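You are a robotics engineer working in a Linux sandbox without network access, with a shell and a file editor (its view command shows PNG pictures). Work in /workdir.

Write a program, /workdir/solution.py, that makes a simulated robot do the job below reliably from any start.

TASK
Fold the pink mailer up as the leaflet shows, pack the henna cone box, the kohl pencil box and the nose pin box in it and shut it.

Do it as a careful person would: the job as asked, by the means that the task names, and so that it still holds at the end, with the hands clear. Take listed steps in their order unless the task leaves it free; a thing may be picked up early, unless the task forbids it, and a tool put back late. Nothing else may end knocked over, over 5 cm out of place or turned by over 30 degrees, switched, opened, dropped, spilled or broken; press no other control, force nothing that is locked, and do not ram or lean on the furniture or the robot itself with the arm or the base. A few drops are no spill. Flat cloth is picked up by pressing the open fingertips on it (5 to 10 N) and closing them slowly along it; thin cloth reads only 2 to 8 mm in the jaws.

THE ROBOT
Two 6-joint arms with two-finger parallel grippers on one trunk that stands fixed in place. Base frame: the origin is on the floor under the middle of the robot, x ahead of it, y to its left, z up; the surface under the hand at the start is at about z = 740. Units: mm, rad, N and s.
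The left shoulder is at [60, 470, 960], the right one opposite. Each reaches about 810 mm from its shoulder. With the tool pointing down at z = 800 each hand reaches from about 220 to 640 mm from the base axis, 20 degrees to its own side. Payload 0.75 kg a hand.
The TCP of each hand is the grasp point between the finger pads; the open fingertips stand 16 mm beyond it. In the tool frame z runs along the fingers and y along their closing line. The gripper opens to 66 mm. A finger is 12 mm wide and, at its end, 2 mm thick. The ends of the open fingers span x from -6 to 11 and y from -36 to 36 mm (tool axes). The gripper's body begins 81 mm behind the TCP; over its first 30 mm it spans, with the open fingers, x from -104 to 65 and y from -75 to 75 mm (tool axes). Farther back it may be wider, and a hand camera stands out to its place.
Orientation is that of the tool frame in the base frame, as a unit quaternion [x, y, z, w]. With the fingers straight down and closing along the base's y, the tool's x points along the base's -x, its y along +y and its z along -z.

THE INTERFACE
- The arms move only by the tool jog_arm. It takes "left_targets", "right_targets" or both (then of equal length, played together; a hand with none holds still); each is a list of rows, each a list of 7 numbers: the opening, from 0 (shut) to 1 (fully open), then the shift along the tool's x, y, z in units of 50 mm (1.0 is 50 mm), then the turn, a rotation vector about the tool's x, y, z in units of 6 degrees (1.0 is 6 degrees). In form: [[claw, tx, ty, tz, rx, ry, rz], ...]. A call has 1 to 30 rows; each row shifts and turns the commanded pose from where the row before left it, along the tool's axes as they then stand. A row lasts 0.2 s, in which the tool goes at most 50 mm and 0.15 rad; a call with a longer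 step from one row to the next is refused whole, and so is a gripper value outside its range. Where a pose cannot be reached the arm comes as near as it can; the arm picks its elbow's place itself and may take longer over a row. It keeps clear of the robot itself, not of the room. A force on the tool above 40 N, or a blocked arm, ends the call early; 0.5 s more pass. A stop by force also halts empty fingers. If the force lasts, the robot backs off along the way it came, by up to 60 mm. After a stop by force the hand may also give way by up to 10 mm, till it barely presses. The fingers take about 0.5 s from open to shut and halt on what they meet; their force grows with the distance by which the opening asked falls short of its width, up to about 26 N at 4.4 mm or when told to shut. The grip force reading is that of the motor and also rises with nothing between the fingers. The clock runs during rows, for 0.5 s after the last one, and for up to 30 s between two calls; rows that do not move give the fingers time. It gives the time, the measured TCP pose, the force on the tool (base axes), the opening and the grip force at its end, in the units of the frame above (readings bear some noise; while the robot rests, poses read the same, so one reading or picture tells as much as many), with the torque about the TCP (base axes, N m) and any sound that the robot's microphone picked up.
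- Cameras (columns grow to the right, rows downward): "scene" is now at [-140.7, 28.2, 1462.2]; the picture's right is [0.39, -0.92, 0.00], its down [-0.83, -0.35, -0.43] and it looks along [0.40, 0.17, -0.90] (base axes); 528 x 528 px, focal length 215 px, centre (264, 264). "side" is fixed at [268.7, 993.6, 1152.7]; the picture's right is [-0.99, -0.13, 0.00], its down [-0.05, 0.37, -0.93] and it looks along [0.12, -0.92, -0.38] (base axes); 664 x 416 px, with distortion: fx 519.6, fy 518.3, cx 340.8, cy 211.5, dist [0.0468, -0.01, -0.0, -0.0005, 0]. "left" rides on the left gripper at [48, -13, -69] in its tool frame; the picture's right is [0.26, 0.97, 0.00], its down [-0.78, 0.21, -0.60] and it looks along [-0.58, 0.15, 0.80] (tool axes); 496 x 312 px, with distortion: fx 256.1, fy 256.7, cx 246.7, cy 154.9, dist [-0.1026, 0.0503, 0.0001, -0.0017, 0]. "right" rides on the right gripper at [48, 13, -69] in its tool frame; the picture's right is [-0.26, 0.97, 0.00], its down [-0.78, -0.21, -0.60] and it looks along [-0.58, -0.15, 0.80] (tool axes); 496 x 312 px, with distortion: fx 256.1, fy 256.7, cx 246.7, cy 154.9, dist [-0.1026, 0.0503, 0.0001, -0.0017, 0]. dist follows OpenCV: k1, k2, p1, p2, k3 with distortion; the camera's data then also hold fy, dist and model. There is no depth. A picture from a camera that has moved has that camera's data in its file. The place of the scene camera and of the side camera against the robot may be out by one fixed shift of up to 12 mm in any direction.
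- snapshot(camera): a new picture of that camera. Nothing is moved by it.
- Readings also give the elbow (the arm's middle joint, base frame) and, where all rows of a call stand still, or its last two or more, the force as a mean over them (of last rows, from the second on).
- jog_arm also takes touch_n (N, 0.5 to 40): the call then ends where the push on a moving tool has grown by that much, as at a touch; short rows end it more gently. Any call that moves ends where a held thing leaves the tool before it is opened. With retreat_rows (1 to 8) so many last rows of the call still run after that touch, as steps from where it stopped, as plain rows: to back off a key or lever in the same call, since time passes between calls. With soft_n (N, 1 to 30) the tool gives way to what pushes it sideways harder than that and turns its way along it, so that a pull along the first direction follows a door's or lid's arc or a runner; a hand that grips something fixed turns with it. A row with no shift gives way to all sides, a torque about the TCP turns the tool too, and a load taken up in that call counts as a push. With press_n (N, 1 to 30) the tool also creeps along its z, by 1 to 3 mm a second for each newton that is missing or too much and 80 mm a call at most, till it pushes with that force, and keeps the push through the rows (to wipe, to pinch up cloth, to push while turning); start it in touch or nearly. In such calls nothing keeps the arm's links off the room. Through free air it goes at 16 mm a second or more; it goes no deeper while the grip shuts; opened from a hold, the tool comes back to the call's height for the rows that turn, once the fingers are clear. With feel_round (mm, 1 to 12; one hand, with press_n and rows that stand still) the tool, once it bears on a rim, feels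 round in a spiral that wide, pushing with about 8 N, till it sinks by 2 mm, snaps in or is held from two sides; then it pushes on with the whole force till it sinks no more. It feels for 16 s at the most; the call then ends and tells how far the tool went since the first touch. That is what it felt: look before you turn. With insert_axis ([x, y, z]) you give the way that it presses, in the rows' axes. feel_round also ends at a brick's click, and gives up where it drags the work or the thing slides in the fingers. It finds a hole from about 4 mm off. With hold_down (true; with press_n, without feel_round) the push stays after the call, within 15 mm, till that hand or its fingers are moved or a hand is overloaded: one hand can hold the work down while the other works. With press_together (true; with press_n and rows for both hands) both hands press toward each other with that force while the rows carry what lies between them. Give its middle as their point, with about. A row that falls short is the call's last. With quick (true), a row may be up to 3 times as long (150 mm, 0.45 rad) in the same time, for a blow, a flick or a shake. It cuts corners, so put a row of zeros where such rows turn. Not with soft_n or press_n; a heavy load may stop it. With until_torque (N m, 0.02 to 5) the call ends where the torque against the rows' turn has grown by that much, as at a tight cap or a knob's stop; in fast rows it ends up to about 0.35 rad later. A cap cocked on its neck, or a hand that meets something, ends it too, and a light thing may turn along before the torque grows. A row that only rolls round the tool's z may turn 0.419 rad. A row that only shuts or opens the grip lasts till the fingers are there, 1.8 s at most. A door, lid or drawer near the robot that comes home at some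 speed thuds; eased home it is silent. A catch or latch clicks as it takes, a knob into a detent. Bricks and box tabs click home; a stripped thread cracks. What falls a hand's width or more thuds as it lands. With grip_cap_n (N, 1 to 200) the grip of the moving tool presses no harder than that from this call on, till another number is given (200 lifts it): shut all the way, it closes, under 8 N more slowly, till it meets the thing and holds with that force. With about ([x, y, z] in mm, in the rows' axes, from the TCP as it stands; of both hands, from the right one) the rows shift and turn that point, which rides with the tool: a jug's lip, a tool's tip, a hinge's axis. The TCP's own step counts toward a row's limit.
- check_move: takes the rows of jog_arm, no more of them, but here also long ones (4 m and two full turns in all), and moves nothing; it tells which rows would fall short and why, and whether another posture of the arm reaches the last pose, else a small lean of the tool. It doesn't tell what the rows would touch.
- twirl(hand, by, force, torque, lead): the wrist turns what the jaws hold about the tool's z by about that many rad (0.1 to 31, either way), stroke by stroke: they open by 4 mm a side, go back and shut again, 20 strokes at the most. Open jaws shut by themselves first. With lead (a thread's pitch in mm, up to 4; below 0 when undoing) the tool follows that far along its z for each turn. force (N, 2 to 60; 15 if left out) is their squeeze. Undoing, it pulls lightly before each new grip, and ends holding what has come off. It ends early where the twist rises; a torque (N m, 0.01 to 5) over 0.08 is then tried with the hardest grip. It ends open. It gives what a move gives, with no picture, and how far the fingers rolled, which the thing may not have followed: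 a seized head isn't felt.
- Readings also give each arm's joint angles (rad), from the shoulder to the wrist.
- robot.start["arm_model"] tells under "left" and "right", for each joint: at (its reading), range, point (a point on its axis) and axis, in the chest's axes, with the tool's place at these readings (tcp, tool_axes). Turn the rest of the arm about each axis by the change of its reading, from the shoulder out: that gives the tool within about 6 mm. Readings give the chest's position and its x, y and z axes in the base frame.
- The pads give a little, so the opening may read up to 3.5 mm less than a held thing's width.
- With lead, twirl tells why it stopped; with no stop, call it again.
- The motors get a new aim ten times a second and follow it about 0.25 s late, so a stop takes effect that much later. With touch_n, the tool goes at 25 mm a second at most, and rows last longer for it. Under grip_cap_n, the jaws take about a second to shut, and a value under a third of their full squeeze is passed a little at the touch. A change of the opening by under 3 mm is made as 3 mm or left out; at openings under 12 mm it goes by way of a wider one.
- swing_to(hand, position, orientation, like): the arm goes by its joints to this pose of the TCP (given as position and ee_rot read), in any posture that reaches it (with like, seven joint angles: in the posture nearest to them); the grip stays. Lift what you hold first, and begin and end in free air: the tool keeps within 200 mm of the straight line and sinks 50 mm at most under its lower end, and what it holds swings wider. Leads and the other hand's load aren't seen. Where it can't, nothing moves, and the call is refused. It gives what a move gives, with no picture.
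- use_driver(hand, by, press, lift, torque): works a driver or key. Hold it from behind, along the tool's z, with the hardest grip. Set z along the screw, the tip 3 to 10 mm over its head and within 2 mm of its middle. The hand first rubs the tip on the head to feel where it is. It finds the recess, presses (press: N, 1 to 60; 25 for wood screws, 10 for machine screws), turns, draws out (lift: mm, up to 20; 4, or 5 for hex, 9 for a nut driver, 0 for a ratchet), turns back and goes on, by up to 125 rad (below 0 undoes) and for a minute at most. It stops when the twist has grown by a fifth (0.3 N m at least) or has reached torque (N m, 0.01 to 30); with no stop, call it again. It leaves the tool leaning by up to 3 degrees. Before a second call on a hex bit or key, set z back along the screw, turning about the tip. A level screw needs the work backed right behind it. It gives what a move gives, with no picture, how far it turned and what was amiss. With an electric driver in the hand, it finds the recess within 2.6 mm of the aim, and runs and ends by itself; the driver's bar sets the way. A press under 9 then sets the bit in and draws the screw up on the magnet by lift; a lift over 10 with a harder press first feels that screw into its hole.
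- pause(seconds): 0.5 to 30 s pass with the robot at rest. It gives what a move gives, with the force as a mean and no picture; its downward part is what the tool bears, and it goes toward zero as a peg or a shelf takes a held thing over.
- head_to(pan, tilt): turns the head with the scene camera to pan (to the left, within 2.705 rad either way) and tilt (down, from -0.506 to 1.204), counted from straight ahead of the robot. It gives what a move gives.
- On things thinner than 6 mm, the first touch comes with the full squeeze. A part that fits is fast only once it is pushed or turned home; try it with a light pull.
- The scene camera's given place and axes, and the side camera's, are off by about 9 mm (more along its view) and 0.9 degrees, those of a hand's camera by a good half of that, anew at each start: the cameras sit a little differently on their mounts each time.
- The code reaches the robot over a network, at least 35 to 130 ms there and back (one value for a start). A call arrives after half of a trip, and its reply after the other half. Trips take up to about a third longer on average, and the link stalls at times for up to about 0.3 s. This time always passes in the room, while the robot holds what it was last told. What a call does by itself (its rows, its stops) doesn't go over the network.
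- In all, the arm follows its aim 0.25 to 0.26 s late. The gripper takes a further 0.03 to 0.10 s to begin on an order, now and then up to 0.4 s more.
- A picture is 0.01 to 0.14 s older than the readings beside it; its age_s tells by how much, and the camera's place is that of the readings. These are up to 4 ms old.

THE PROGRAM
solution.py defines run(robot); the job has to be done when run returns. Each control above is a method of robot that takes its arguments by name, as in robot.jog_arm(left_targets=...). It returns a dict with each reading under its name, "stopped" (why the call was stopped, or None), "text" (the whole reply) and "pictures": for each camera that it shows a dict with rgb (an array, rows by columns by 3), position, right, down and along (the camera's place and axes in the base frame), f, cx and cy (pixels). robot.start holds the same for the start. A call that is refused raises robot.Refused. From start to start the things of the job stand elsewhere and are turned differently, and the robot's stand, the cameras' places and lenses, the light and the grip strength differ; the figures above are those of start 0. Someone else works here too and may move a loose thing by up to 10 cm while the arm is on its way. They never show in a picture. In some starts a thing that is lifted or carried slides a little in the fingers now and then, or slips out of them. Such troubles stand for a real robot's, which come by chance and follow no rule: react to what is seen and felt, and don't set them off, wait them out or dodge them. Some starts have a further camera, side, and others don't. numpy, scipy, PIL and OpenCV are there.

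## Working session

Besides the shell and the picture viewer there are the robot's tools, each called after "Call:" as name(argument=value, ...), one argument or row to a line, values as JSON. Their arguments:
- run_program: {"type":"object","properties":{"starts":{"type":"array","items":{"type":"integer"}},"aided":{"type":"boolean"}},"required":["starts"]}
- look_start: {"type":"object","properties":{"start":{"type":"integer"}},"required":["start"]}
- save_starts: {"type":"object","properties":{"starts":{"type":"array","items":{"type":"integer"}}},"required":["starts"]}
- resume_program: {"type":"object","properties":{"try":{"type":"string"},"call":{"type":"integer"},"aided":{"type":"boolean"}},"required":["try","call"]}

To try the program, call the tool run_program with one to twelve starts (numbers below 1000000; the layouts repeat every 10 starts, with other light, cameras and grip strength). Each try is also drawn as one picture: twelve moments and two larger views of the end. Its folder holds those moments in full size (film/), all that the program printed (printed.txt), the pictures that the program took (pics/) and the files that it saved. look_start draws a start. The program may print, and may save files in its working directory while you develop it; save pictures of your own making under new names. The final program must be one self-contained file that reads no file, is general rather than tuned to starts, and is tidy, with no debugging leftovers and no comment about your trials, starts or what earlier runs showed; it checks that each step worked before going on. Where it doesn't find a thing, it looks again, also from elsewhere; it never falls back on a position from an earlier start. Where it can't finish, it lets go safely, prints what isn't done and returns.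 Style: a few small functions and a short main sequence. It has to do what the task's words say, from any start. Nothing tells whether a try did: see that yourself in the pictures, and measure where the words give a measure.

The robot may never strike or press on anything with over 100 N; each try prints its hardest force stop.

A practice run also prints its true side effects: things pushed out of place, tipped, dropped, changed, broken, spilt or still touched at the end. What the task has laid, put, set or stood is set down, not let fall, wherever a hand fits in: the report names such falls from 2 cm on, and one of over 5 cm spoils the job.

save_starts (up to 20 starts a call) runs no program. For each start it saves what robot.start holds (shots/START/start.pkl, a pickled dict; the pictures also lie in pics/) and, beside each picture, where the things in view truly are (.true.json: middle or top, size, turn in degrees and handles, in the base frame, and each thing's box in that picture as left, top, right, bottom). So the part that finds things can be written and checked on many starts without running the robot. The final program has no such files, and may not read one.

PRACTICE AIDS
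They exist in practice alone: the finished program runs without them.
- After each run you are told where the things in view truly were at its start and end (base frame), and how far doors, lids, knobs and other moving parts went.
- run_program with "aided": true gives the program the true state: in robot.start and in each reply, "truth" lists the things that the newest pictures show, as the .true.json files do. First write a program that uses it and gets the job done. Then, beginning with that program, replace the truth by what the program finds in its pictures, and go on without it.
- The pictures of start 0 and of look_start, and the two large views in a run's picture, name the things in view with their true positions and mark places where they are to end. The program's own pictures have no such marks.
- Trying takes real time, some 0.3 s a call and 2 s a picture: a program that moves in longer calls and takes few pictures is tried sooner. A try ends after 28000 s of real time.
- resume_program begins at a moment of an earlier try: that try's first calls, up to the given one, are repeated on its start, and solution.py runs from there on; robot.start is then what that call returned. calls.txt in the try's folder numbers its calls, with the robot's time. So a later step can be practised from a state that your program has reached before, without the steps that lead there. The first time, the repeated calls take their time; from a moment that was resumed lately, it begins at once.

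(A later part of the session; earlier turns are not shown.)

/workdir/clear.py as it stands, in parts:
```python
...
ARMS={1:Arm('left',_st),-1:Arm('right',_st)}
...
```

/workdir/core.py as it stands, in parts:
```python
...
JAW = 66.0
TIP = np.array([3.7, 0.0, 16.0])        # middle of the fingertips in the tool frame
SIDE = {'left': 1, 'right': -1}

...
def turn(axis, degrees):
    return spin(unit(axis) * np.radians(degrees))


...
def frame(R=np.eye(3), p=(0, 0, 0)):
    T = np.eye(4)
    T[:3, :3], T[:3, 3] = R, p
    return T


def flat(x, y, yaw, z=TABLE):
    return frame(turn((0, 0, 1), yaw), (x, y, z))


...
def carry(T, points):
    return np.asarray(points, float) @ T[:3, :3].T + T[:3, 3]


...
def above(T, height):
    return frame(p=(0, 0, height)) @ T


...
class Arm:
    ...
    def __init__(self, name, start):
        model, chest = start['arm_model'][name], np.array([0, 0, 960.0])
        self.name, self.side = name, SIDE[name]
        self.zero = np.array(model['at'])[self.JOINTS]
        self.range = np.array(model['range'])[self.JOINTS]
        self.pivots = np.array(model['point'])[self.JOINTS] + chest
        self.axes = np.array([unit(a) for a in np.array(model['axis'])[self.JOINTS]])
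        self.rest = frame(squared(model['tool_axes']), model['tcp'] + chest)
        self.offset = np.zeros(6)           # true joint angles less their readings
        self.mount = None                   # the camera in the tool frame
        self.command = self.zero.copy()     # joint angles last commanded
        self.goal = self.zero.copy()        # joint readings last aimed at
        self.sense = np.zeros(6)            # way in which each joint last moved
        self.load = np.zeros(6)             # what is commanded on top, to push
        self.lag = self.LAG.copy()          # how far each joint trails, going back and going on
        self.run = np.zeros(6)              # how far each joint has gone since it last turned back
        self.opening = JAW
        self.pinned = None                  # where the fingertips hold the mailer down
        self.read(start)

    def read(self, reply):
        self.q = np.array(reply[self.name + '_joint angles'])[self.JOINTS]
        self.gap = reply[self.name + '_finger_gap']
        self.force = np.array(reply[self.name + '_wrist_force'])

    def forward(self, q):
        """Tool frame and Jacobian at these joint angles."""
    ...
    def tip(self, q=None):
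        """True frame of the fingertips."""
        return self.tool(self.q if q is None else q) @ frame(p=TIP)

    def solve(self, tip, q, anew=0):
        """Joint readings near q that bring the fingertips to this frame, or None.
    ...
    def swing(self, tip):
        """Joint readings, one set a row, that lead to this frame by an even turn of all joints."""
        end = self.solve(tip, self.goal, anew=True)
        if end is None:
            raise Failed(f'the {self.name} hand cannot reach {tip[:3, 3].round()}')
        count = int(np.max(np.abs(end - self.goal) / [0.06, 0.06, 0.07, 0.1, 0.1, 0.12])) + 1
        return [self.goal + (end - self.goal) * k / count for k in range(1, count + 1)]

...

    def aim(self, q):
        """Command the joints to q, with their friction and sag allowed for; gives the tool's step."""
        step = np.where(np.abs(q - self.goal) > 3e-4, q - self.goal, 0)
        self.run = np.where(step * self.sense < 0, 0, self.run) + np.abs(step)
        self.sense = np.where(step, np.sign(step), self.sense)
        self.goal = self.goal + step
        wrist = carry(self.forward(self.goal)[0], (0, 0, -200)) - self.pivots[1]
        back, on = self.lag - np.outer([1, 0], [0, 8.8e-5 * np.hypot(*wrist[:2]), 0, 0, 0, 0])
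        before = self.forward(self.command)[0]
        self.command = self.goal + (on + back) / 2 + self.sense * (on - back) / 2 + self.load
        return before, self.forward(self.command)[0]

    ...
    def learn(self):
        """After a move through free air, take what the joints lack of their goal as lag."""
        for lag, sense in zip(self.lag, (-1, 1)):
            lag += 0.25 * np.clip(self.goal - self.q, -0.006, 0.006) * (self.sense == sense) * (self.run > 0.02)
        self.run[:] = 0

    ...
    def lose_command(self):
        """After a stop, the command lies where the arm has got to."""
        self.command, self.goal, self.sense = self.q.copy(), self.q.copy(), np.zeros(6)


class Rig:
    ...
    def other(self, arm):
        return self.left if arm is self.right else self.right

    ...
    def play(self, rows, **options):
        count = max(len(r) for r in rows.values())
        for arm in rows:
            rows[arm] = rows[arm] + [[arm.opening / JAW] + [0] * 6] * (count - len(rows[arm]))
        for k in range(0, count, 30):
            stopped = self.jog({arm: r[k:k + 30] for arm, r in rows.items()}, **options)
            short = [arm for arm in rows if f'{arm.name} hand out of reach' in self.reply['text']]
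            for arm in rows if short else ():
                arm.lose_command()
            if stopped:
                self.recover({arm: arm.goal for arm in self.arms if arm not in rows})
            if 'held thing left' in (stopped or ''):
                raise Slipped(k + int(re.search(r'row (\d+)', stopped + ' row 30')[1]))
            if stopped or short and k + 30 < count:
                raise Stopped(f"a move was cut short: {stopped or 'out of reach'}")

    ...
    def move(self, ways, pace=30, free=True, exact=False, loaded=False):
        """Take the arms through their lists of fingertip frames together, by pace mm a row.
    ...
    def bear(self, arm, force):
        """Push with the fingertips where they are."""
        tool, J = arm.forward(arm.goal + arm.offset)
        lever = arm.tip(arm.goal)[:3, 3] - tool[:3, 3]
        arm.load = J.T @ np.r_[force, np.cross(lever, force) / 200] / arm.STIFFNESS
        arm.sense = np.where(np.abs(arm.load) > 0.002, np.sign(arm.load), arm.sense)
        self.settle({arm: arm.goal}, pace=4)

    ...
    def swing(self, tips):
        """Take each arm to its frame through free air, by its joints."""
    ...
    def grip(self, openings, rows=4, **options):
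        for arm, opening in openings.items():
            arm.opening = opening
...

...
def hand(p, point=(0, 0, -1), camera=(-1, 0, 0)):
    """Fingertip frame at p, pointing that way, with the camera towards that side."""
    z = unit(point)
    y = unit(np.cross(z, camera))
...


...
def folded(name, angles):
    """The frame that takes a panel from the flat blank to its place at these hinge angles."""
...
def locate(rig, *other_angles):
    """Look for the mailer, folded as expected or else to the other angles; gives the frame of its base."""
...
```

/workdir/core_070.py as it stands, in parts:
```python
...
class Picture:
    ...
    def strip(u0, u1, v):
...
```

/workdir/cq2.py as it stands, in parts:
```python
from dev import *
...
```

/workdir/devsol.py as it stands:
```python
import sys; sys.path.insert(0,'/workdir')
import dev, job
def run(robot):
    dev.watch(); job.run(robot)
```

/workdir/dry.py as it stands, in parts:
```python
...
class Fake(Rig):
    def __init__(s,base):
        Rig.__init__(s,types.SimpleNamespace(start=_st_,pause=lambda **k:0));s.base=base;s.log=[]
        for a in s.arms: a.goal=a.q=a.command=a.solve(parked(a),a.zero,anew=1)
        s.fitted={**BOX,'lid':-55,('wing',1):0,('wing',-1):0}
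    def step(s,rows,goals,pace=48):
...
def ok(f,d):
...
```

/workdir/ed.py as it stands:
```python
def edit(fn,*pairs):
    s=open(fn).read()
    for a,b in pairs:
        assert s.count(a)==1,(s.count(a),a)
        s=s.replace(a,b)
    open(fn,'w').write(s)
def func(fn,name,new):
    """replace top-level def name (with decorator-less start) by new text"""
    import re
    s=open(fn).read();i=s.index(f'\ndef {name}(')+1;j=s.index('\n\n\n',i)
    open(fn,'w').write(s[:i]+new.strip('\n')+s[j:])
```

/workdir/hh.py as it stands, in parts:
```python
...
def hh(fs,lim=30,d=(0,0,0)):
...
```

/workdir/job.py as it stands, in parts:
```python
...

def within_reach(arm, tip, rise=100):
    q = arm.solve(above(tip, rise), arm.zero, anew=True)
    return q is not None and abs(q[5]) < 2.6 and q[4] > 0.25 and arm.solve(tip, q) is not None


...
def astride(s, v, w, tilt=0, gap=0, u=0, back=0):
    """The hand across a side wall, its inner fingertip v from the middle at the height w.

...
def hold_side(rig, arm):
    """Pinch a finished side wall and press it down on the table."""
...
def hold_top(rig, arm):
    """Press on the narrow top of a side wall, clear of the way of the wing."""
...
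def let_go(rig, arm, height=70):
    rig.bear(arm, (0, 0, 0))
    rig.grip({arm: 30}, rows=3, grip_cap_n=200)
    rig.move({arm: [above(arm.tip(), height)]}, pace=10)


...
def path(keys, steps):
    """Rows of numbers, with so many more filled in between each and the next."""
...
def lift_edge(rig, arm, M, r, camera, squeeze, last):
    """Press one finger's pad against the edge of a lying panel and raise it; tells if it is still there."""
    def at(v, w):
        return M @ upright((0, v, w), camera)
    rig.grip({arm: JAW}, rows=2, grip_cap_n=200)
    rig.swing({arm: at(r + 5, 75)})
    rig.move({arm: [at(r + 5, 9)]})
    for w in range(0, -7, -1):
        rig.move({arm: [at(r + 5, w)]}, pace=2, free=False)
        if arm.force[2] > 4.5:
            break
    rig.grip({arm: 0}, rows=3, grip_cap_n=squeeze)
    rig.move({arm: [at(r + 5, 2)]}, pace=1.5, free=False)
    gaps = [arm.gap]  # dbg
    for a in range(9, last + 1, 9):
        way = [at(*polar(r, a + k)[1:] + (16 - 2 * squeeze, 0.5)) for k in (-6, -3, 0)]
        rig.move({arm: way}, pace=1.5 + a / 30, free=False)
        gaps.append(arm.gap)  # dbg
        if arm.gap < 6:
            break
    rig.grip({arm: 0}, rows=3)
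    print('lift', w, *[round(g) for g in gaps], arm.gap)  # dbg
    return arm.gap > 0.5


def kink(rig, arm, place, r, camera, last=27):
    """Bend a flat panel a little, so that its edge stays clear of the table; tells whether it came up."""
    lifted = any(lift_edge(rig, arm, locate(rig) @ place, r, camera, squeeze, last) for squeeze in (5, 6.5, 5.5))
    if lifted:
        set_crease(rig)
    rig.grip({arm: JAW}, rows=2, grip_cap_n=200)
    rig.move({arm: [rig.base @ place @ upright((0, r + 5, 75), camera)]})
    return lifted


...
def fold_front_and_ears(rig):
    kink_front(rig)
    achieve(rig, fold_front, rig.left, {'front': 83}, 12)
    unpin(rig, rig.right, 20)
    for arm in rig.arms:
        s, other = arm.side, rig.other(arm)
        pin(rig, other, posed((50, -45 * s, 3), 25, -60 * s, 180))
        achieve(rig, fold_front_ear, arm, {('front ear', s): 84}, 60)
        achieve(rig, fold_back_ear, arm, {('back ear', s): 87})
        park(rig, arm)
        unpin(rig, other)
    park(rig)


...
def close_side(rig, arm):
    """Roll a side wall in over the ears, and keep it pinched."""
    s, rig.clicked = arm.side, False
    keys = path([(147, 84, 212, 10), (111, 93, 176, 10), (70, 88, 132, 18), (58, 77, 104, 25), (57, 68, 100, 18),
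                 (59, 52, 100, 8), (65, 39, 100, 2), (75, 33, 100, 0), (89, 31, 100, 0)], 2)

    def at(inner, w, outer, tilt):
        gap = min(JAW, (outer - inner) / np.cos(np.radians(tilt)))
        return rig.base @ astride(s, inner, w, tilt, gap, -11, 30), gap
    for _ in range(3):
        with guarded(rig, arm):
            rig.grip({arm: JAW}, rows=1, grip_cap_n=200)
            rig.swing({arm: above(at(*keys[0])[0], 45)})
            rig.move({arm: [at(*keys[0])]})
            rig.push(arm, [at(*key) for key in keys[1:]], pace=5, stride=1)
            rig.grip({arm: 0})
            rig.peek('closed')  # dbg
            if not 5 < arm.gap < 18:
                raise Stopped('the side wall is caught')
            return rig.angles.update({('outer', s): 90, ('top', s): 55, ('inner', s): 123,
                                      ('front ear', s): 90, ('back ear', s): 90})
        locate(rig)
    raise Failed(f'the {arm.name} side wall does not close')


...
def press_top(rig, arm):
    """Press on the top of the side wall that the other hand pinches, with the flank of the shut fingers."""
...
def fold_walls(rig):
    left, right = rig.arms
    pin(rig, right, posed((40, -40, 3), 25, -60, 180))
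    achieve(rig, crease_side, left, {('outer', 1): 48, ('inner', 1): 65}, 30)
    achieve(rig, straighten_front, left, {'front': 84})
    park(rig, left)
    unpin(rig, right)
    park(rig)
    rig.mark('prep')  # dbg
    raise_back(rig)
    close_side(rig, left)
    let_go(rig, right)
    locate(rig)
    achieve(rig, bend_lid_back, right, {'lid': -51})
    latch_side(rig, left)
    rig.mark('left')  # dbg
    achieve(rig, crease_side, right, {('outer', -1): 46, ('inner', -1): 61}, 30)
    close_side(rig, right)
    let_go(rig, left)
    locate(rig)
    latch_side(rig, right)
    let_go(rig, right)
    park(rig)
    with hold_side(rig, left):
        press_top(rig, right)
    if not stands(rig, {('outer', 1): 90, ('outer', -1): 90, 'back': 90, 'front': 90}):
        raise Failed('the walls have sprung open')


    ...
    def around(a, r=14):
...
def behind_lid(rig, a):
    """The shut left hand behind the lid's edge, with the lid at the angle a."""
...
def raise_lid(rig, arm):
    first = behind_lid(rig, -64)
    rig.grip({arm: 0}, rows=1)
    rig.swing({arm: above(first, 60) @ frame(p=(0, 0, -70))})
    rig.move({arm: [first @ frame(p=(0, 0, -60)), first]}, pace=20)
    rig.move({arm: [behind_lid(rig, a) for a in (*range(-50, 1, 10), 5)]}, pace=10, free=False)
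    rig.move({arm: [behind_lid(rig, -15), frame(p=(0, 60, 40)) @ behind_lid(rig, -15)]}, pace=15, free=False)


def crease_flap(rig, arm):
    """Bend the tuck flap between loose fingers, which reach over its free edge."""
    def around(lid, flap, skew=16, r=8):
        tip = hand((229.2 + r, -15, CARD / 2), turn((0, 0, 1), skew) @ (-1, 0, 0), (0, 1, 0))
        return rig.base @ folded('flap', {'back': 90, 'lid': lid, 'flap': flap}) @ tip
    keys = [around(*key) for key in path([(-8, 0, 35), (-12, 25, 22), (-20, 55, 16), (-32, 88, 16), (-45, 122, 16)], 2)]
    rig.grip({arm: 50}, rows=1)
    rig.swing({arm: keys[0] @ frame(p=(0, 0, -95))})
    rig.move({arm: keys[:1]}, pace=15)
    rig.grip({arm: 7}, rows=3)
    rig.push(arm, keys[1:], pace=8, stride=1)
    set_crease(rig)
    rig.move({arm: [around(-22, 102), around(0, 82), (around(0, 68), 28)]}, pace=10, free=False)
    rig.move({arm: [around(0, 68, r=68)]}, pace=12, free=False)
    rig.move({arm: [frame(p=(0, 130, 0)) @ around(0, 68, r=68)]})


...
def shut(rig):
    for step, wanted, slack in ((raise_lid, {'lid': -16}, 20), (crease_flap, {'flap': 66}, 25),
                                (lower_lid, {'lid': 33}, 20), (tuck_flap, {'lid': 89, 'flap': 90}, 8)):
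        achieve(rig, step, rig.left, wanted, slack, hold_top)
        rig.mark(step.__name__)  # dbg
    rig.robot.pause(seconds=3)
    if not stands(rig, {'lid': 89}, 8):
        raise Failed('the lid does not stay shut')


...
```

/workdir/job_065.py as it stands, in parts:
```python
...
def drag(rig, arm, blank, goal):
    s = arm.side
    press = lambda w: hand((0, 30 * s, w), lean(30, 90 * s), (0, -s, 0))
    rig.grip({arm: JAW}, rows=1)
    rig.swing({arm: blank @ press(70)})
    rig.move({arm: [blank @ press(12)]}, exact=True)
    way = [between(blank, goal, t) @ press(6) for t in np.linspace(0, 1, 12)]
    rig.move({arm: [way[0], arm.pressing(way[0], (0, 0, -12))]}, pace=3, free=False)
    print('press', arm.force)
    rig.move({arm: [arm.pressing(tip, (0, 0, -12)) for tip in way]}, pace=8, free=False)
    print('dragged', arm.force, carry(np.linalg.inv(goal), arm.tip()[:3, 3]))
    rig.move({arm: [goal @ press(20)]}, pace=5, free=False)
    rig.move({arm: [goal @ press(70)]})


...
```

```bash
cd /workdir && python cq2.py 085 | cut -c1-150; grep -h "out of reach" runs/085*/trace.txt | cut -c1-330
```

```text
30 start [-2  2  0  0 -3 -2] [ 1 -1  4 -2 -1  1]
30 stand_up:496 lH [  6  18  -2 -10  12  11] [-2 26  1  3  4 -4] F-4,4,-1 F-2,-2,6
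30 close_side:680 lH None [  4   2 -71  79  45 -91] F-1,-0,1 F-2,-1,6
30 close_side:680 rH [ 4 14  9 -3 -4  8] [ 7 13 18 -8 -4 15] F-1,1,0 F0,-0,1
31 start [ 0  4 -8 -1  8  3] [ 3  0  2  4 -5  2]
31 stand_up:496 lH [ 0 18  4  5 -1 -3] None F2,-0,5 F-3,-4,4
33 start [ 0 -2  0  0  4  2] [ 0 -1 -1  2  2 -1]
33 stand_up:496 lH [-2 32 -7 -2 11  0] None F-1,4,2 F-3,-3,7
34 start [ -2   8 -16   1  11  -2] [-2  0  2 -1 -2  0]
34 close_side:680 lH None [ 1 21 -1 -9 -2  7] F0,-2,2 F-2,-1,5
34 close_side:680 rF [ 7 22  0 -4  2  9] [  9  24  -7 -13   3   3] F0,1,0 F-2,-2,6
34 crease_flap:832 lH [ 6 26 -3 -8  5  7] [ 2 23  3 -3  1  3] F-0,1,1 F-0,0,2
35 start [-1 -3  6 -1 -2  2] [ 1  3 -1  4  1  1]
35 close_side:680 lH None [ 1 20  1 -6  0  5] F-0,1,1 F-2,-1,4
35 close_side:680 rF None [ 0 21 -2 -4  6  1] F-3,2,7 F-0,0,5
36 start [ 3  1 -3  1  6  5] [ 2  4 -7 -2  3  5]
36 close_side:680 lH [  3  18  -6 -11   9   5] [  6   7  14 -10  -2  17] F-0,1,1 F-2,-2,5
36 crease_flap:832 lH [  7  18   7 -12  -7   7] [ 0 18  0  1  5 -1] F-1,-0,4 F-1,-0,1
37 start [ 2  5 -5  0  4  5] [ 3  4 -3 -1  0  5]
37 stand_up:496 lH [ 6 19 -1 -8  7 11] [ 0 22  6  2 -1  3] F-2,2,-0 F-2,-2,5
37 close_side:680 lH None [ 1 15  6 -4 -4  2] F1,2,2 F-2,-1,5
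37 close_side:680 rH [ 8 18 -1 -9 -1 13] [  5  20   0 -10   7  10] F-1,0,4 F-1,-2,2
38 start [-2  1  2  0 -3 -4] [ 2  3 -3  3  2  2]
39 start [ 1  1  2 -3 -4  4] [-1  6  1 -1 -1 -2]
39 lift_edge:471 lH [ 1 19  4 -3  0  5] [ 0 25  4  4 -5  2] F-1,-2,1 F-2,-2,5
39 close_side:680 lH None [  1  20   1 -13   1   7] F1,-2,1 F-2,-0,6
39 close_side:680 rH [  7  17  11 -11  -6  13] [-3 21  7 -2 -2  0] F-2,3,9 F-0,-1,2
39 crease_flap:832 lH [ 4 19 14 -6 -8 14] [ 0 21  1  0  4  0] F-0,-2,2 F-1,-0,1
42 start [ 3  2  5  2 -3  1] [ 0  0 -2  2 -1 -4]
42 stand_up:496 lH [  4  14   1 -13   5  10] [ 2 18  5 -4  2  5] F-1,2,4 F-2,-3,6
42 close_side:680 lH None [ 2 18  1 -7  1  6] F0,-1,1 F-2,-0,6
42 close_side:680 rH [ 4 13 10 -7  0  9] [  8  20  -3 -15  11  16] F-0,2,2 F0,-2,1
right hand out of reach, approached as far as the arm can: row 9 (row 9: the arm would meet the robot's body; short by 10.0 mm and 0.0 rad)
right hand out of reach, approached as far as the arm can: row 3 (row 3: the arm would meet the robot's body; short by 5.0 mm and 0.0 rad)
right hand out of reach, approached as far as the arm can: row 1 (row 1: the arm can't take that pose from this posture; short by 0.0 mm and 0.052 rad)
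```

```bash
cd /workdir && grep -n -B6 -A8 "meet the robot" runs/085_start30/trace.txt | cut -c1-150 | head -40; grep -n "grip\|^box" runs/085_start30/log.txt | head -20; ls runs/085_start30 | grep -v "^view\|^s0" ; head -c 600 runs/085_start30/calls.txt
```

```text
63-151.8 put_aside.take:87 r 16 119 221 F-3,2,-2 g66 | 95 -238 34 F5,6,-2 g66 |   
64-154.2 put_aside.take:88 r 16 119 221 F-3,1,-1 g66 | 97 -239 6 F-5,-6,2 g66 |   
65-156.1 put_aside.take:89 r 16 119 221 F-2,2,-1 g66 | 97 -239 6 F-4,-4,2 g54 |   
66-158.3 put_aside.take:92 r 16 119 221 F-2,1,0 g66 | 95 -240 106 F-1,-0,-3 g54 |   
67-163.4 clear_way.put_aside:170 r 16 119 221 F-1,2,-0 g66 | -221 -412 106 F2,3,-1 g54 |   
68-165.8 put_aside.set_down:100 r 16 119 221 F-1,2,-0 g66 | -221 -411 35 F1,0,-0 g54 |   
69:right hand out of reach, approached as far as the arm can: row 9 (row 9: the arm would meet the robot's body; short by 10.0 mm and 0.0 rad)
70-right joints allow a turn about the tool's z of: 
71-166.6 put_aside.set_down:100 r 16 119 221 F-1,0,-0 g66 | -224 -411 34 F0,0,-1 g54 |   
72-167.3 put_aside.set_down:100 r 16 119 221 F-2,1,0 g66 | -222 -411 35 F-0,2,0 g54 |   
73-168.5 put_aside.set_down:101 r 16 119 221 F-1,-1,0 g66 | -221 -410 33 F0,-1,1 g54 |   
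74:right hand out of reach, approached as far as the arm can: row 3 (row 3: the arm would meet the robot's body; short by 5.0 mm and 0.0 rad)
75-right joints allow a turn about the tool's z of: [
76-169.8 put_aside.set_down:103 r 16 119 221 F-2,2,0 g66 | -221 -410 33 F-1,-1,2 g63 |   
77-172.0 put_aside.set_down:104 r 16 119 221 F-2,1,-0 g66 | -219 -409 107 F0,-0,-4 g63 |   
78-176.2 lay_out.clear_way:179 lr 16 119 221 F-2,1,0 g66 | -152 -390 223 F-4,-2,-1 g63 |   
79-179.2 find_box.look_at:31 r 16 119 221 F-2,1,-0 g66 | -153 -391 223 F1,1,1 g66 |   
80-179.9 find_box.look_at:32 l 16 119 221 F-0,1,1 g66 | -153 -391 223 F1,1,0 g66 |   
81-182.1 find_box.look_at:33 r 16 119 221 F-2,1,-1 g66 | -267 -426 172 F3,2,0 g66 |   
82-184.4 lay_out:282 lr 16 119 221 F-1,2,0 g66 | -152 -393 221 F-4,-2,-1 g66 |   
8:box kohl  [ 427.4 -141.8  117.8] err [-1.6 -3.8] -1 tilt 0
10:grip 28.1 [ 0.  0. -1.]
12:box kohl  [ 539.1 -266.7   -0.5] err [-2.9 -3.7] 0 tilt 0
17:box henna [319.  468.6 150.9] err [ 0.  -4.4] 0 tilt 0
22:box nose  [ 539.8 -107.6  123.7] err [-3.2 -3.6] -1 tilt 0
26:box nose  [517.1 -31.2 127.3] err [-1.9 -3.2] -1 tilt 0
28:grip 54.0 [-0.  -0.4 -0.9]
30:box nose  [ 272.1 -290.9   93.8] err [1.1 0.1] 4 tilt 0
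106:box kohl  [ 540.2 -265.7  179.6] err [-1.8 -2.7] 0 tilt 0
108:grip 27.4 [ 0.  0. -1.]
110:box kohl  [360.6  21.3  90.1] err [-0.4 -6.7] -1 tilt 0
112:box henna [320.7 469.9 -29. ] err [ 1.7 -3.1] 0 tilt 0
114:grip 39.1 [ 0.  0. -1.]
116:box henna [365.7  31.3  88.2] err [7.7 4.3] -2 tilt 0
118:box nose  [ 272.5 -290.7   92.5] err [1.5 0.3] 3 tilt 0
120:grip 44.5 [ 0.  0. -1.]
122:box nose  [363.1  23.1  87.2] err [ 0.1 -2.9] -2 tilt 0
calls.txt
film
film.png
log.txt
pics
printed.txt
solution.py
state_fold_front_and_ears.pkl
state_fold_walls.pkl
state_fold_wings.pkl
state_get_ready.pkl
state_lay_out.pkl
state_left.pkl
state_pack.pkl
state_prep.pkl
state_raise_lid.pkl
trace.txt
1 1.5 s swing_to
2 3.4 s swing_to
3 4.6 s head_to
4 5.3 s jog_arm
5 5.4 s snapshot
6 6.5 s snapshot
7 10.4 s jog_arm
8 10.5 s snapshot
9 14.1 s jog_arm
10 14.1 s snapshot
11 18.0 s jog_arm
12 18.0 s snapshot
13 22.6 s jog_arm
14 22.7 s snapshot
15 26.5 s jog_arm
16 26.5 s snapshot
17 27.9 s jog_arm
18 28.1 s snapshot
19 32.8 s jog_arm
20 32.9 s snapshot
21 36.7 s jog_arm
22 36.7 s snapshot
23 41.7 s jog_arm
24 41.8 s snapshot
25 47.2 s jog_arm
26 47.2 s snapshot
27 50.6 s jog_arm
28 50.6 s snapshot
29 55.4 s jog_arm
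30 56.4 s jog_arm
31 56.4 s snapshot
32 64.1 s snapshot
33 65.1 s pause
34 65.
```

```bash
cd /workdir && cat > e86.py <<'EOF'
from ed import *
edit('core.py',
('''        self.opening = JAW
        self.pinned''','''        self.unsure = False                 # whether the command has been cut short by an unknown amount
        self.opening = JAW
        self.pinned'''),
('''    def aim(self, q):''','''    def leads(self):
        """By how much each joint's command has to lead its goal, going back and going on."""
        wrist = carry(self.forward(self.goal)[0], (0, 0, -200)) - self.pivots[1]
        return self.lag - np.outer([1, 0], [0, 8.8e-5 * np.hypot(*wrist[:2]), 0, 0, 0, 0])

    def aim(self, q):'''),
('''        wrist = carry(self.forward(self.goal)[0], (0, 0, -200)) - self.pivots[1]
        back, on = self.lag - np.outer([1, 0], [0, 8.8e-5 * np.hypot(*wrist[:2]), 0, 0, 0, 0])
        before = self.forward(self.command)[0]
''','''        (back, on), before = self.leads(), self.forward(self.command)[0]
'''),
('''take what the joints lack of their goal as lag."""
''','''take what the joints lack of their goal as lag."""
        if self.unsure:
            self.command, self.goal, self.unsure = self.command + self.q - self.goal, self.q.copy(), False
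'''),
('''        """After a stop, the command lies where the arm has got to."""
        self.command, self.goal, self.sense = self.q.copy(), self.q.copy(), np.zeros(6)
''','''        """After a stop, the command is the one that keeps the arm where it has got to."""
        self.goal, self.sense, self.unsure = self.q.copy(), np.zeros(6), False
        self.command = self.q + 0.9 * self.leads().mean(0)
'''),
('''            for arm in rows if short else ():
                arm.lose_command()
''','''            for arm in short:
                arm.unsure = True
'''))
edit('job.py',
('''    rig.bear(arm, (0, 0, 0))
    rig.grip({arm: 30}''','''    rig.move({arm: [arm.tip()]}, pace=6, free=False)
    rig.grip({arm: 30}'''),
('''def within_reach(arm, tip, rise=100):
    q = arm.solve(above(tip, rise), arm.zero, anew=True)
''','''def clear_of_body(tip):
    """Whether the hand keeps off the edge of the plate on which the arms stand."""
    x, _, z = carry(tip, HAND_CORNERS).T
    return np.hypot(np.maximum(x - 168, 0), np.maximum(z - 835, 0)).min() > 22


def within_reach(arm, tip, rise=100):
    q = arm.solve(above(tip, rise), arm.zero, anew=True) if clear_of_body(tip) else None
'''),
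('''    return arm.gap > 0.5


def kink(''','''    return arm.gap > 1.2


def kink('''),
('''    lifted = any(lift_edge(rig, arm, locate(rig) @ place, r, camera, squeeze, last) for squeeze in (5, 6.5, 5.5))''',
'''    lifted = any(lift_edge(rig, arm, locate(rig) @ place, r, camera, squeeze, last) and arm.gap > 2
                 for squeeze in (5, 6.5, 5.5))'''),
("('inner', 1): 65}, 30)","('inner', 1): 65}, 13)"),
("('inner', -1): 61}, 30)","('inner', -1): 61}, 13)"),
('''(111, 93, 176, 10), (70, 88, 132, 18), (58, 77, 104, 25), (57, 68, 100, 18),
                 (59, 52, 100, 8),''','''(111, 93, 172, 22), (84, 91, 140, 32), (68, 87, 122, 33), (58, 77, 104, 30),
                 (57, 68, 100, 20), (59, 52, 100, 8),'''),
("    first = behind_lid(rig, -64)","    first = behind_lid(rig, min(-64, rig.fitted['lid'] - 14))"),
('''    keys = [around(*key) for key in path([(-8, 0, 35)''','''
    def over_edge(r):
        return frame(around(0, 0, 35)[:3, :3], around(rig.fitted['lid'], rig.fitted['flap'], 35, r)[:3, 3])
    keys = [around(*key) for key in path([(-8, 0, 35)'''),
('''    rig.grip({arm: 50}, rows=1)
    rig.swing({arm: keys[0] @ frame(p=(0, 0, -95))})
    rig.move({arm: keys[:1]}, pace=15)
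''','''    rig.grip({arm: JAW}, rows=1)
    rig.swing({arm: over_edge(81)})
    rig.move({arm: [over_edge(38), around(-8, 0, 35, 38), keys[0]]}, pace=12, free=False)
'''))
edit('core.py',("SIDE = {'left'","HAND_CORNERS = [(x, s * y, z) for x, y, z in ((20, 76, -89), (-20, 76, -89), (61, 25, -87), (61, 25, -110),\n                                              (-119, 22, -112), (-119, 22, -155)) for s in (1, -1)]\nSIDE = {'left'"))
EOF
python e86.py && grep -h "meas .* [LR][oi] " runs/085*/log.txt | awk '{printf "%s %s %s; ", $3,$4,$5} END {print ""}'; grep -h "^lift" runs/085*/log.txt | awk '{printf "%s:%s ", NF-3,$NF} END {print ""}'; cat t20.py
```

```text
Lo 48 48.8; Li 64 62.9; Ro 0 None; Ri 1 -0.1; Ro 48 None; Ri 63 65.9; Lo 88 89.6; Ro 90 89.6; Lo 28 None; Li 57 52.3; Lo 47 48.3; Li 65 64.1; Ro 34 None; Ri 54 44.7; Lo 89 89.6; Ro 88 89.6; Lo 48 49.3; Li 64 66.2; Ro 31 None; Ri 54 44.5; Lo 49 49.8; Li 63 61.9; Ro 39 None; Ri 53 59.2; Lo 90 89.6; Ro 89 89.6; Lo 48 48.6; Li 65 66.2; Ro 47 None; Ri 60 63.1; Lo 89 89.6; Ro 89 89.6; Lo 49 49.7; Li 65 62.6; Ro 48 49.1; Ri 62 64.1; Lo 90 89.6; Ro 88 89.6; Lo 48 48.0; Li 65 64.8; Ro 43 None; Ri 61 42.6; Lo 88 89.6; Ro 90 89.6; 
4:25.5 6:4.6 4:0.0 3:3.4 4:4.2 4:0.0 3:3.8 4:3.8 6:3.8 6:1.5 6:2.7 3:0.0 4:0.0 4:0.0 3:30.2 4:0.0 4:25.7 4:16.9 7:4.1 4:26.3 4:5.4 4:27.4 4:5.9 7:1.4 4:0.0 4:0.0 4:23.7 6:4.8 4:30.7 4:5.8 2:4.2 3:3.2 2:2.9 4:0.0 4:0.0 4:27.8 6:5.5 4:34.4 4:5.9 4:30.0 4:5.2 7:0.0 6:3.3 6:4.4 4:0.0 4:1.0 7:3.2 4:31.3 5:3.7 4:5.5 5:4.2 6:5.4 5:5.0 4:0.0 4:0.0 4:0.0 3:36.0 4:0.0 4:0.0 4:0.0 4:0.0 4:0.0 4:0.0 3:38.1 4:0.0 4:0.0 4:0.0 4:0.0 4:0.0 4:0.0 3:36.6 4:0.0 4:35.5 4:22.7 7:3.4 4:33.0 5:3.2 4:27.4 5:4.5 7:3.8 6:4.6 4:0.0 4:26.2 6:5.3 4:2.0 4:3.6 4:3.8 4:4.3 6:4.6 7:0.0 5:4.4 4:0.0 4:0.9 4:0.0 5:0.7 5:0.0 5:0.0 4:0.0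 5:0.0 4:0.0 4:0.0 4:0.0 3:30.7 4:0.0 4:0.6 4:0.0 4:0.0 4:0.0 3:34.4 4:34.4 4:24.8 6:3.4 4:1.9 4:4.3 2:3.4 4:5.3 4:0.0 4:3.4 4:3.7 6:4.7 7:0.0 5:4.7 4:0.0 4:0.0 4:25.0 6:5.8 3:4.1 4:5.0 4:2.0 5:4.0 6:3.2 7:0.0 6:4.7 
from clear import *
import json,glob
for n in range(20):
    T={}
    for f in glob.glob(f'shots/{n}/pics/*.true.json'):
        d=json.load(open(f))
        for t in (d if isinstance(d,list) else d['things']): T[t['name']]=t
    out=[]
    for name in BOXES:
        if name not in T: out.append('--');continue
        t=T[name];box=flat(*t['centre'][:2],t['yaw']);arm=ARMS[1 if t['centre'][1]>0 else -1]
        g=[g for g in grasps(BOXES[name][0],48) if within_reach(arm,box@g)]
        out.append(f"{name[:4]} {t['centre'][:2]} {t['yaw']} d{np.hypot(*(box[:2,3]-arm.pivots[1][:2])):.0f} n{len(g)}")
    print(n,T['pink mailer']['centre'][:2],T['pink mailer']['yaw']+90,*out)
```

```bash
cd /workdir && python t20.py | head -10 | cut -c1-220; cat >> dry.py <<'EOF'
EOF
python - <<'EOF'
from dry import *
for lid in (-13,-20,-31):
  for flap in (0,25):
    def f(r): r.fitted.update(lid=lid,flap=flap);crease_flap(r,r.left)
    print(lid,flap,[int(bool(ok(f,d))) for d in ((0,0,0),(15,0,0),(-15,0,0),(25,0,0),(10,5,3),(10,-5,-3))])
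for lid in (-50,-66,-75):
    def f(r): r.fitted.update(lid=lid);raise_lid(r,r.left)
    print(lid,[int(bool(ok(f,d))) for d in ((0,0,0),(15,0,0),(-15,0,0),(25,0,0),(10,5,3),(10,-5,-3))])
EOF
python dry.py close wing
```

```text
0 [354.0, 168.0] 19.0 kohl [429.0, -138.0] -61.0 d496 n53 henn [318.0, 473.0] 151.0 d258 n23 nose [543.0, -104.0] -55.0 d606 n17
1 [310.0, 72.0] 36.0 kohl [447.0, -253.0] 32.0 d444 n20 henn [597.0, 389.0] 56.0 d543 n40 nose [592.0, -83.0] -147.0 d658 n7
2 [353.0, 43.0] -31.0 kohl [442.0, -181.0] 23.0 d479 n24 henn [608.0, 468.0] -180.0 d548 n12 nose [610.0, -107.0] -59.0 d659 n7
3 [340.0, -124.0] 17.0 kohl [602.0, -350.0] -88.0 d555 n42 henn [592.0, 347.0] 103.0 d546 n39 nose [503.0, -296.0] 0.0 d476 n81
4 [342.0, 54.0] 15.0 kohl [605.0, -302.0] -153.0 d570 n15 henn [564.0, 334.0] -67.0 d522 n40 nose [474.0, -277.0] -56.0 d457 n77
5 [317.0, 130.0] 30.0 kohl [323.0, -151.0] 146.0 d413 n45 henn [349.0, 485.0] 52.0 d289 n43 nose [515.0, -154.0] -10.0 d554 n68
6 [330.0, 42.0] -4.0 kohl [559.0, -178.0] -93.0 d578 n30 henn [614.0, 385.0] -178.0 d560 n16 nose [668.0, -114.0] 90.0 d705 n2
7 [291.0, 118.0] -7.0 kohl [346.0, -159.0] -115.0 d423 n30 henn [363.0, 471.0] -127.0 d303 n48 nose [580.0, -183.0] -66.0 d594 n23
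8 [354.0, 17.0] -26.0 kohl [584.0, -280.0] -86.0 d557 n38 henn [606.0, 277.0] -106.0 d579 n22 nose [356.0, -233.0] -170.0 d379 n82
9 [297.0, 85.0] 13.0 kohl [581.0, -70.0] 104.0 d657 n0 henn [440.0, 471.0] -11.0 d380 n28 nose [451.0, -140.0] -161.0 d512 n74
-13 0 [1, 1, 1, 1, 1, 1]
-13 25 [1, 1, 1, 1, 1, 1]
-20 0 [1, 1, 1, 0, 1, 0]
-20 25 [1, 1, 1, 1, 1, 1]
-31 0 [0, 0, 1, 0, 0, 0]
-31 25 [1, 1, 1, 0, 1, 0]
-50 [1, 1, 1, 1, 1, 1]
-66 [1, 1, 1, 1, 1, 1]
-75 [1, 1, 1, 1, 1, 1]
close+latchL ---:-1 --+:-1 -+-:-1 -++:-1 +-+:-1 ++-:-1 +++:-1
wingL-60
wingL-44
close+latchR ---:-1 --+:-1 -+-:-1 -++:-1 +--:-1
wingR-60 +++:0.75
wingR-44
```

```bash
cd /workdir && sed -i "s/s.fitted={\*\*BOX,'lid':-55,/s.fitted={**BOX,'flap':0,'lid':-55,/" dry.py && python hh.py fold_walls
```

```text
Traceback (most recent call last):
  File "/workdir/hh.py", line 22, in <module>
    if __name__=='__main__': hh([globals()[n] for n in sys.argv[1:]] or [fold_front_and_ears,fold_walls,fold_wings,shut],40)
                             ~~^^^^^^^^^^^^^^^^^^^^^^^^^^^^^^^^^^^^^^^^^^^^^^^^^^^^^^^^^^^^^^^^^^^^^^^^^^^^^^^^^^^^^^^^^^^^^
  File "/workdir/hh.py", line 13, in hh
    for f in fs: f(r)
                 ~^^^
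  File "/workdir/job.py", line 755, in fold_walls
    close_side(rig, left)
    ~~~~~~~~~~^^^^^^^^^^^
  File "/workdir/job.py", line 687, in close_side
    rig.push(arm, [at(*key) for key in keys[1:]], pace=5, stride=1)
    ~~~~~~~~^^^^^^^^^^^^^^^^^^^^^^^^^^^^^^^^^^^^^^^^^^^^^^^^^^^^^^^
  File "/workdir/core.py", line 347, in push
    self.move({arm: part}, pace, free=False, loaded=True)
    ~~~~~~~~~^^^^^^^^^^^^^^^^^^^^^^^^^^^^^^^^^^^^^^^^^^^^
  File "/workdir/core.py", line 313, in move
    self.step(rows, {arm: arm.follow(between(here[arm], there[arm], t)) for arm in ways}, min(48, 1.5 * pace))
                          ~~~~~~~~~~^^^^^^^^^^^^^^^^^^^^^^^^^^^^^^^^^^^
  File "/workdir/core.py", line 185, in follow
    raise Failed(f'the {self.name} hand cannot reach {tip[:3, 3].round()}')
core.Failed: the left hand cannot reach [359. 138. 816.]
```

```bash
cd /workdir && cat > t21.py <<'EOF'
from dry import *
K=[(147, 84, 212, 10), (111, 93, 172, 22), (84, 91, 140, 32), (68, 87, 122, 33), (58, 77, 104, 30),(57, 68, 100, 20)]
arm=ARMS[1];print(arm.range.T)
for inner,w,outer,tilt0 in K:
  for back in (30,20,10):
    o=[]
    for d in ((0,0,0),(-15,15,5),(-15,15,-5)):
        m=None
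        for tilt in range(0,50,2):
            gap=min(JAW,(outer-inner)/np.cos(np.radians(tilt)))
            q=arm.solve(HOME@flat(*d,0)@astride(1,inner,w,tilt,gap,-11,back),arm.zero,anew=1)
            if q is None: break
            m=(tilt,q.round(2).tolist() if not any(d) else '')
        o.append(m)
    print(inner,tilt0,back,o)
EOF
python t21.py
```

```text
[[-3.1 -1.8  0.  -3.1 -1.8 -3.1]
 [ 3.1  1.2  3.1  3.1  2.2  3.1]]
147 10 30 [(22, [0.82, 0.22, 2.36, -1.96, 0.15, 2.84]), (22, ''), (22, '')]
147 10 20 [(48, [0.53, 0.37, 2.43, 2.32, 0.62, -1.54]), (48, ''), (48, '')]
147 10 10 [(48, [0.45, 0.39, 2.32, 1.83, 0.65, -1.16]), (48, ''), (48, '')]
111 22 30 [(34, [0.83, 0.28, 2.35, -2.99, 0.26, -2.32]), (26, ''), (22, '')]
111 22 20 [(48, [0.64, 0.37, 2.36, 2.38, 0.54, -1.5]), (48, ''), (48, '')]
111 22 10 [(48, [0.55, 0.39, 2.26, 1.85, 0.59, -1.07]), (48, ''), (48, '')]
84 32 30 [(26, [0.93, 0.3, 2.2, -1.7, 0.18, 2.7]), (26, ''), (24, '')]
84 32 20 [(48, [0.71, 0.4, 2.29, 2.45, 0.5, -1.51]), (48, ''), (48, '')]
84 32 10 [(48, [0.62, 0.42, 2.2, 1.89, 0.55, -1.05]), (48, ''), (48, '')]
68 33 30 [(28, [0.95, 0.35, 2.17, -1.88, 0.18, 2.9]), (28, ''), (32, '')]
68 33 20 [(48, [0.75, 0.43, 2.25, 2.5, 0.48, -1.52]), (48, ''), (48, '')]
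68 33 10 [(48, [0.66, 0.45, 2.16, 1.92, 0.53, -1.04]), (48, ''), (48, '')]
58 30 30 [(28, [0.97, 0.39, 2.12, -1.85, 0.19, 2.89]), (28, ''), (32, '')]
58 30 20 [(48, [0.77, 0.47, 2.22, 2.55, 0.49, -1.55]), (32, ''), (48, '')]
58 30 10 [(48, [0.68, 0.49, 2.13, 1.97, 0.52, -1.08]), (48, ''), (48, '')]
57 20 30 [(28, [0.98, 0.42, 2.12, -1.94, 0.2, 2.98]), (26, ''), (24, '')]
57 20 20 [(48, [0.78, 0.5, 2.21, 2.58, 0.5, -1.58]), (32, ''), (48, '')]
57 20 10 [(48, [0.69, 0.52, 2.13, 2.01, 0.53, -1.12]), (48, ''), (48, '')]
```

```bash
cd /workdir && python - <<'EOF'
from ed import *
edit('job.py',('''(111, 93, 172, 22), (84, 91, 140, 32), (68, 87, 122, 33), (58, 77, 104, 30),
                 (57, 68, 100, 20), (59, 52, 100, 8),''','''(111, 93, 174, 14), (70, 87, 131, 21), (58, 77, 104, 24), (57, 68, 100, 18),
                 (59, 52, 100, 8),'''))
EOF
python dry.py close; python - <<'EOF'
from dry import *
import job
def around(lid, flap, skew=16, r=8,v=-15):
    tip = hand((229.2 + r, v, CARD / 2), turn((0, 0, 1), skew) @ (-1, 0, 0), (0, 1, 0))
    return HOME @ folded('flap', {'back': 90, 'lid': lid, 'flap': flap}) @ tip
arm=ARMS[1]
for lid in (-20,-31,-40):
  for o,skew,v in ((0,35,-15),(10,35,-15),(0,35,25),(0,45,25),(-10,45,40)):
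    m=[]
    for r in (81,38):
        T=frame(around(o,0,skew)[:3,:3],around(lid,0,35,r,v)[:3,3])
        m.append(max([dx for dx in range(-60,100,5) if arm.solve(frame(p=(dx,0,0))@T,arm.zero,anew=1) is not None],default=None))
    print(lid,o,skew,v,m)
EOF
```

```text
close+latchL
close+latchR
-20 0 35 -15 [15, 45]
-20 10 35 -15 [50, 80]
-20 0 35 25 [45, 75]
-20 0 45 25 [70, 95]
-20 -10 45 40 [55, 80]
-31 0 35 -15 [-10, 25]
-31 10 35 -15 [25, 60]
-31 0 35 25 [20, 55]
-31 0 45 25 [45, 75]
-31 -10 45 40 [25, 60]
-40 0 35 -15 [-25, 10]
-40 10 35 -15 [5, 45]
-40 0 35 25 [0, 40]
-40 0 45 25 [25, 60]
-40 -10 45 40 [5, 40]
```

```bash
cd /workdir && python - <<'EOF'
from ed import *
edit('job.py',('''    def around(lid, flap, skew=16, r=8):
        tip = hand((229.2 + r, -15, CARD / 2)''','''    def around(lid, flap, skew=16, r=8, v=-15):
        tip = hand((229.2 + r, v, CARD / 2)'''),
("frame(around(0, 0, 35)[:3, :3], around(rig.fitted['lid'], rig.fitted['flap'], 35, r)[:3, 3])",
 "frame(around(0, 0, 42)[:3, :3], around(rig.fitted['lid'], rig.fitted['flap'], 0, r, 20)[:3, 3])"))
EOF
python - <<'EOF'
from hh import *
for lid in (-13,-20,-31,-38):
  for flap in (0,25):
    def f(r): r.fitted.update(lid=lid,flap=flap);crease_flap(r,r.left)
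    print(lid,flap,[int(bool(ok(f,d))) for d in ((0,0,0),(15,0,0),(-15,0,0),(25,0,0),(10,5,3),(10,-5,-3))])
def g(r):
    r.fitted.update(lid=-16,flap=0)
    with hold_top(r,r.right): crease_flap(r,r.left)
try: hh([fold_walls,g],40)
except Exception as e: print(repr(e))
EOF
grep -h "meas .* lid\|meas .* flap" runs/085_start3[4679]/log.txt | awk '{printf "%s %s %s; ", $3,$4,$5} END {print ""}'
```

```text
-13 0 [1, 1, 1, 1, 1, 1]
-13 25 [1, 1, 1, 1, 1, 1]
-20 0 [1, 1, 1, 1, 1, 1]
-20 25 [1, 1, 1, 1, 1, 1]
-31 0 [1, 1, 1, 1, 1, 1]
-31 25 [1, 1, 1, 1, 1, 1]
-38 0 [1, 1, 1, 0, 1, 0]
-38 25 [1, 1, 1, 1, 1, 1]
raise_back.take_back_ear:646r 33 rail d405 [ -8. -55. 116.]
fold_walls.raise_back:660r 28 rail fin- [ -6. -55. 110.]
fold_walls.raise_back:662r 27 rail fin- [ -6. -55. 110.]
raise_back.unpin:315l 24 rail fin- [ -2. -55. 107.]
raise_back.unpin:316l 11 fin+ rail [  7. -37. 138.]
fold_walls.raise_back:664l 10 fin+ rail [  8. -22. 144.]
fold_walls.close_side:687l 28 rail rail [-69.   5. 110.]
fold_walls.let_go:399r 37 rail rail [-59.  14. 120.]
fold_walls.let_go:401r 37 rail rail [-62.  14. 125.]
fold_walls.bend_lid_back:704r 35 body d405 [-77.  68. 210.]
latch_side.press_top:719r 18 rail tip- [-36.  14. 119.]
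latch_side.press_top:720r 12 rail d405 [-59.  14. 134.]
latch_side.press_top:721r 11 rail d405 [-39.  14. 124.]
latch_side.press_top:725r 11 rail d405 [-39.  14. 124.]
latch_side.press_top:729r 11 rail d405 [-42.  14. 129.]
latch_side.press_top:730r 19 fin- fin+ [-18.  63.  96.]
stand_up.lift_edge:466r 23 rail tip- [-48.  14. 140.]
fold_walls.close_side:687r 28 rail rail [-67.  14. 108.]
fold_walls.let_go:399l 37 rail rail [-48.  14. 140.]
fold_walls.let_go:401l 37 rail rail [-42.  14. 125.]
latch_side.press_top:719l 5 tip+ rail [-42. -19. 122.]
latch_side.press_top:720l 12 d405 rail [-59. -11. 135.]
latch_side.press_top:721l 11 d405 rail [-40. -12. 125.]
latch_side.press_top:725l 11 d405 rail [-40. -12. 125.]
latch_side.press_top:729l 11 d405 rail [-40. -12. 128.]
latch_side.press_top:730l 19 fin- fin+ [ -1. -68. 101.]
fold_walls:767l 24 tip+ rail [-26.  -2. 182.]
fold_walls.press_top:720r 11 rail d405 [-51.  15. 136.]
fold_walls.press_top:721r 10 fin- fin- [-19.  64. 104.]
fold_walls.press_top:725r 10 fin- fin- [-19.  64. 104.]
fold_walls.press_top:729r 11 rail d405 [-39.  15. 129.]
fold_walls.press_top:730r 18 fin- fin- [-18.  64. 101.]
lid -52 -51.7; lid -14 -14.1; flap 70 63.9; lid 38 36.4; lid 94 91.3; flap 86 88.3; lid 93 91.3; lid -52 -54.0; lid -13 None; flap 82 63.0; lid 36 36.6; lid 84 91.3; flap 90 88.3; lid 85 91.3; lid -59 -59.4; lid -19 None; flap 0 None; flap 0 None; flap -1 None; lid -57 -56.4; lid -14 None; flap 60 None; lid 34 None; lid 93 91.2; flap 86 88.4; lid 92 91.2; 
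```

```bash
cd /workdir && python - <<'EOF'
from ed import *
edit('job.py',('''    with hold_side(rig, left):
        press_top(rig, right)
''','''    for arm in rig.arms:
        with hold_side(rig, arm):
            press_top(rig, rig.other(arm))
'''),("{'lid': 89, 'flap': 90}, 8)","{'lid': 89, 'flap': 90}, 9)"),("{'lid': 89}, 8)","{'lid': 89}, 9)"))
EOF
cat > merge.py <<'EOF'
import re,sys
HEAD='''"""Fold the pink mailer up, pack the three boxes in it and shut it."""
'''
parts=[]
for fn in ('core.py','boxes.py','job.py'):
    L=[l for l in open(fn).read().split('\n') if not l.endswith('# dbg') and not re.match(r'from (core|boxes) import',l)]
    parts.append('\n'.join(L).strip('\n'))
s=HEAD+parts[0]+'\n\n\n# '+'-'*64+' seeing the boxes\n\n'+parts[1]+'\n\n\n# '+'-'*64+' moving the boxes\n\n'+parts[2]+'\n'
open(sys.argv[1] if sys.argv[1:] else 'final.py','w').write(s)
EOF
python merge.py && python -c "import final" && python -m pyflakes final.py; wc final.py; cp devsol.py solution.py; cp job.py job_086.py; cp core.py core_086.py; python dry.py square bend pin
```

```text
 1731 10163 78174 final.py
pinF
pinR +++:0.75
pinL
bend
square -++:0.75
python3.13: No module named pyflakes
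```

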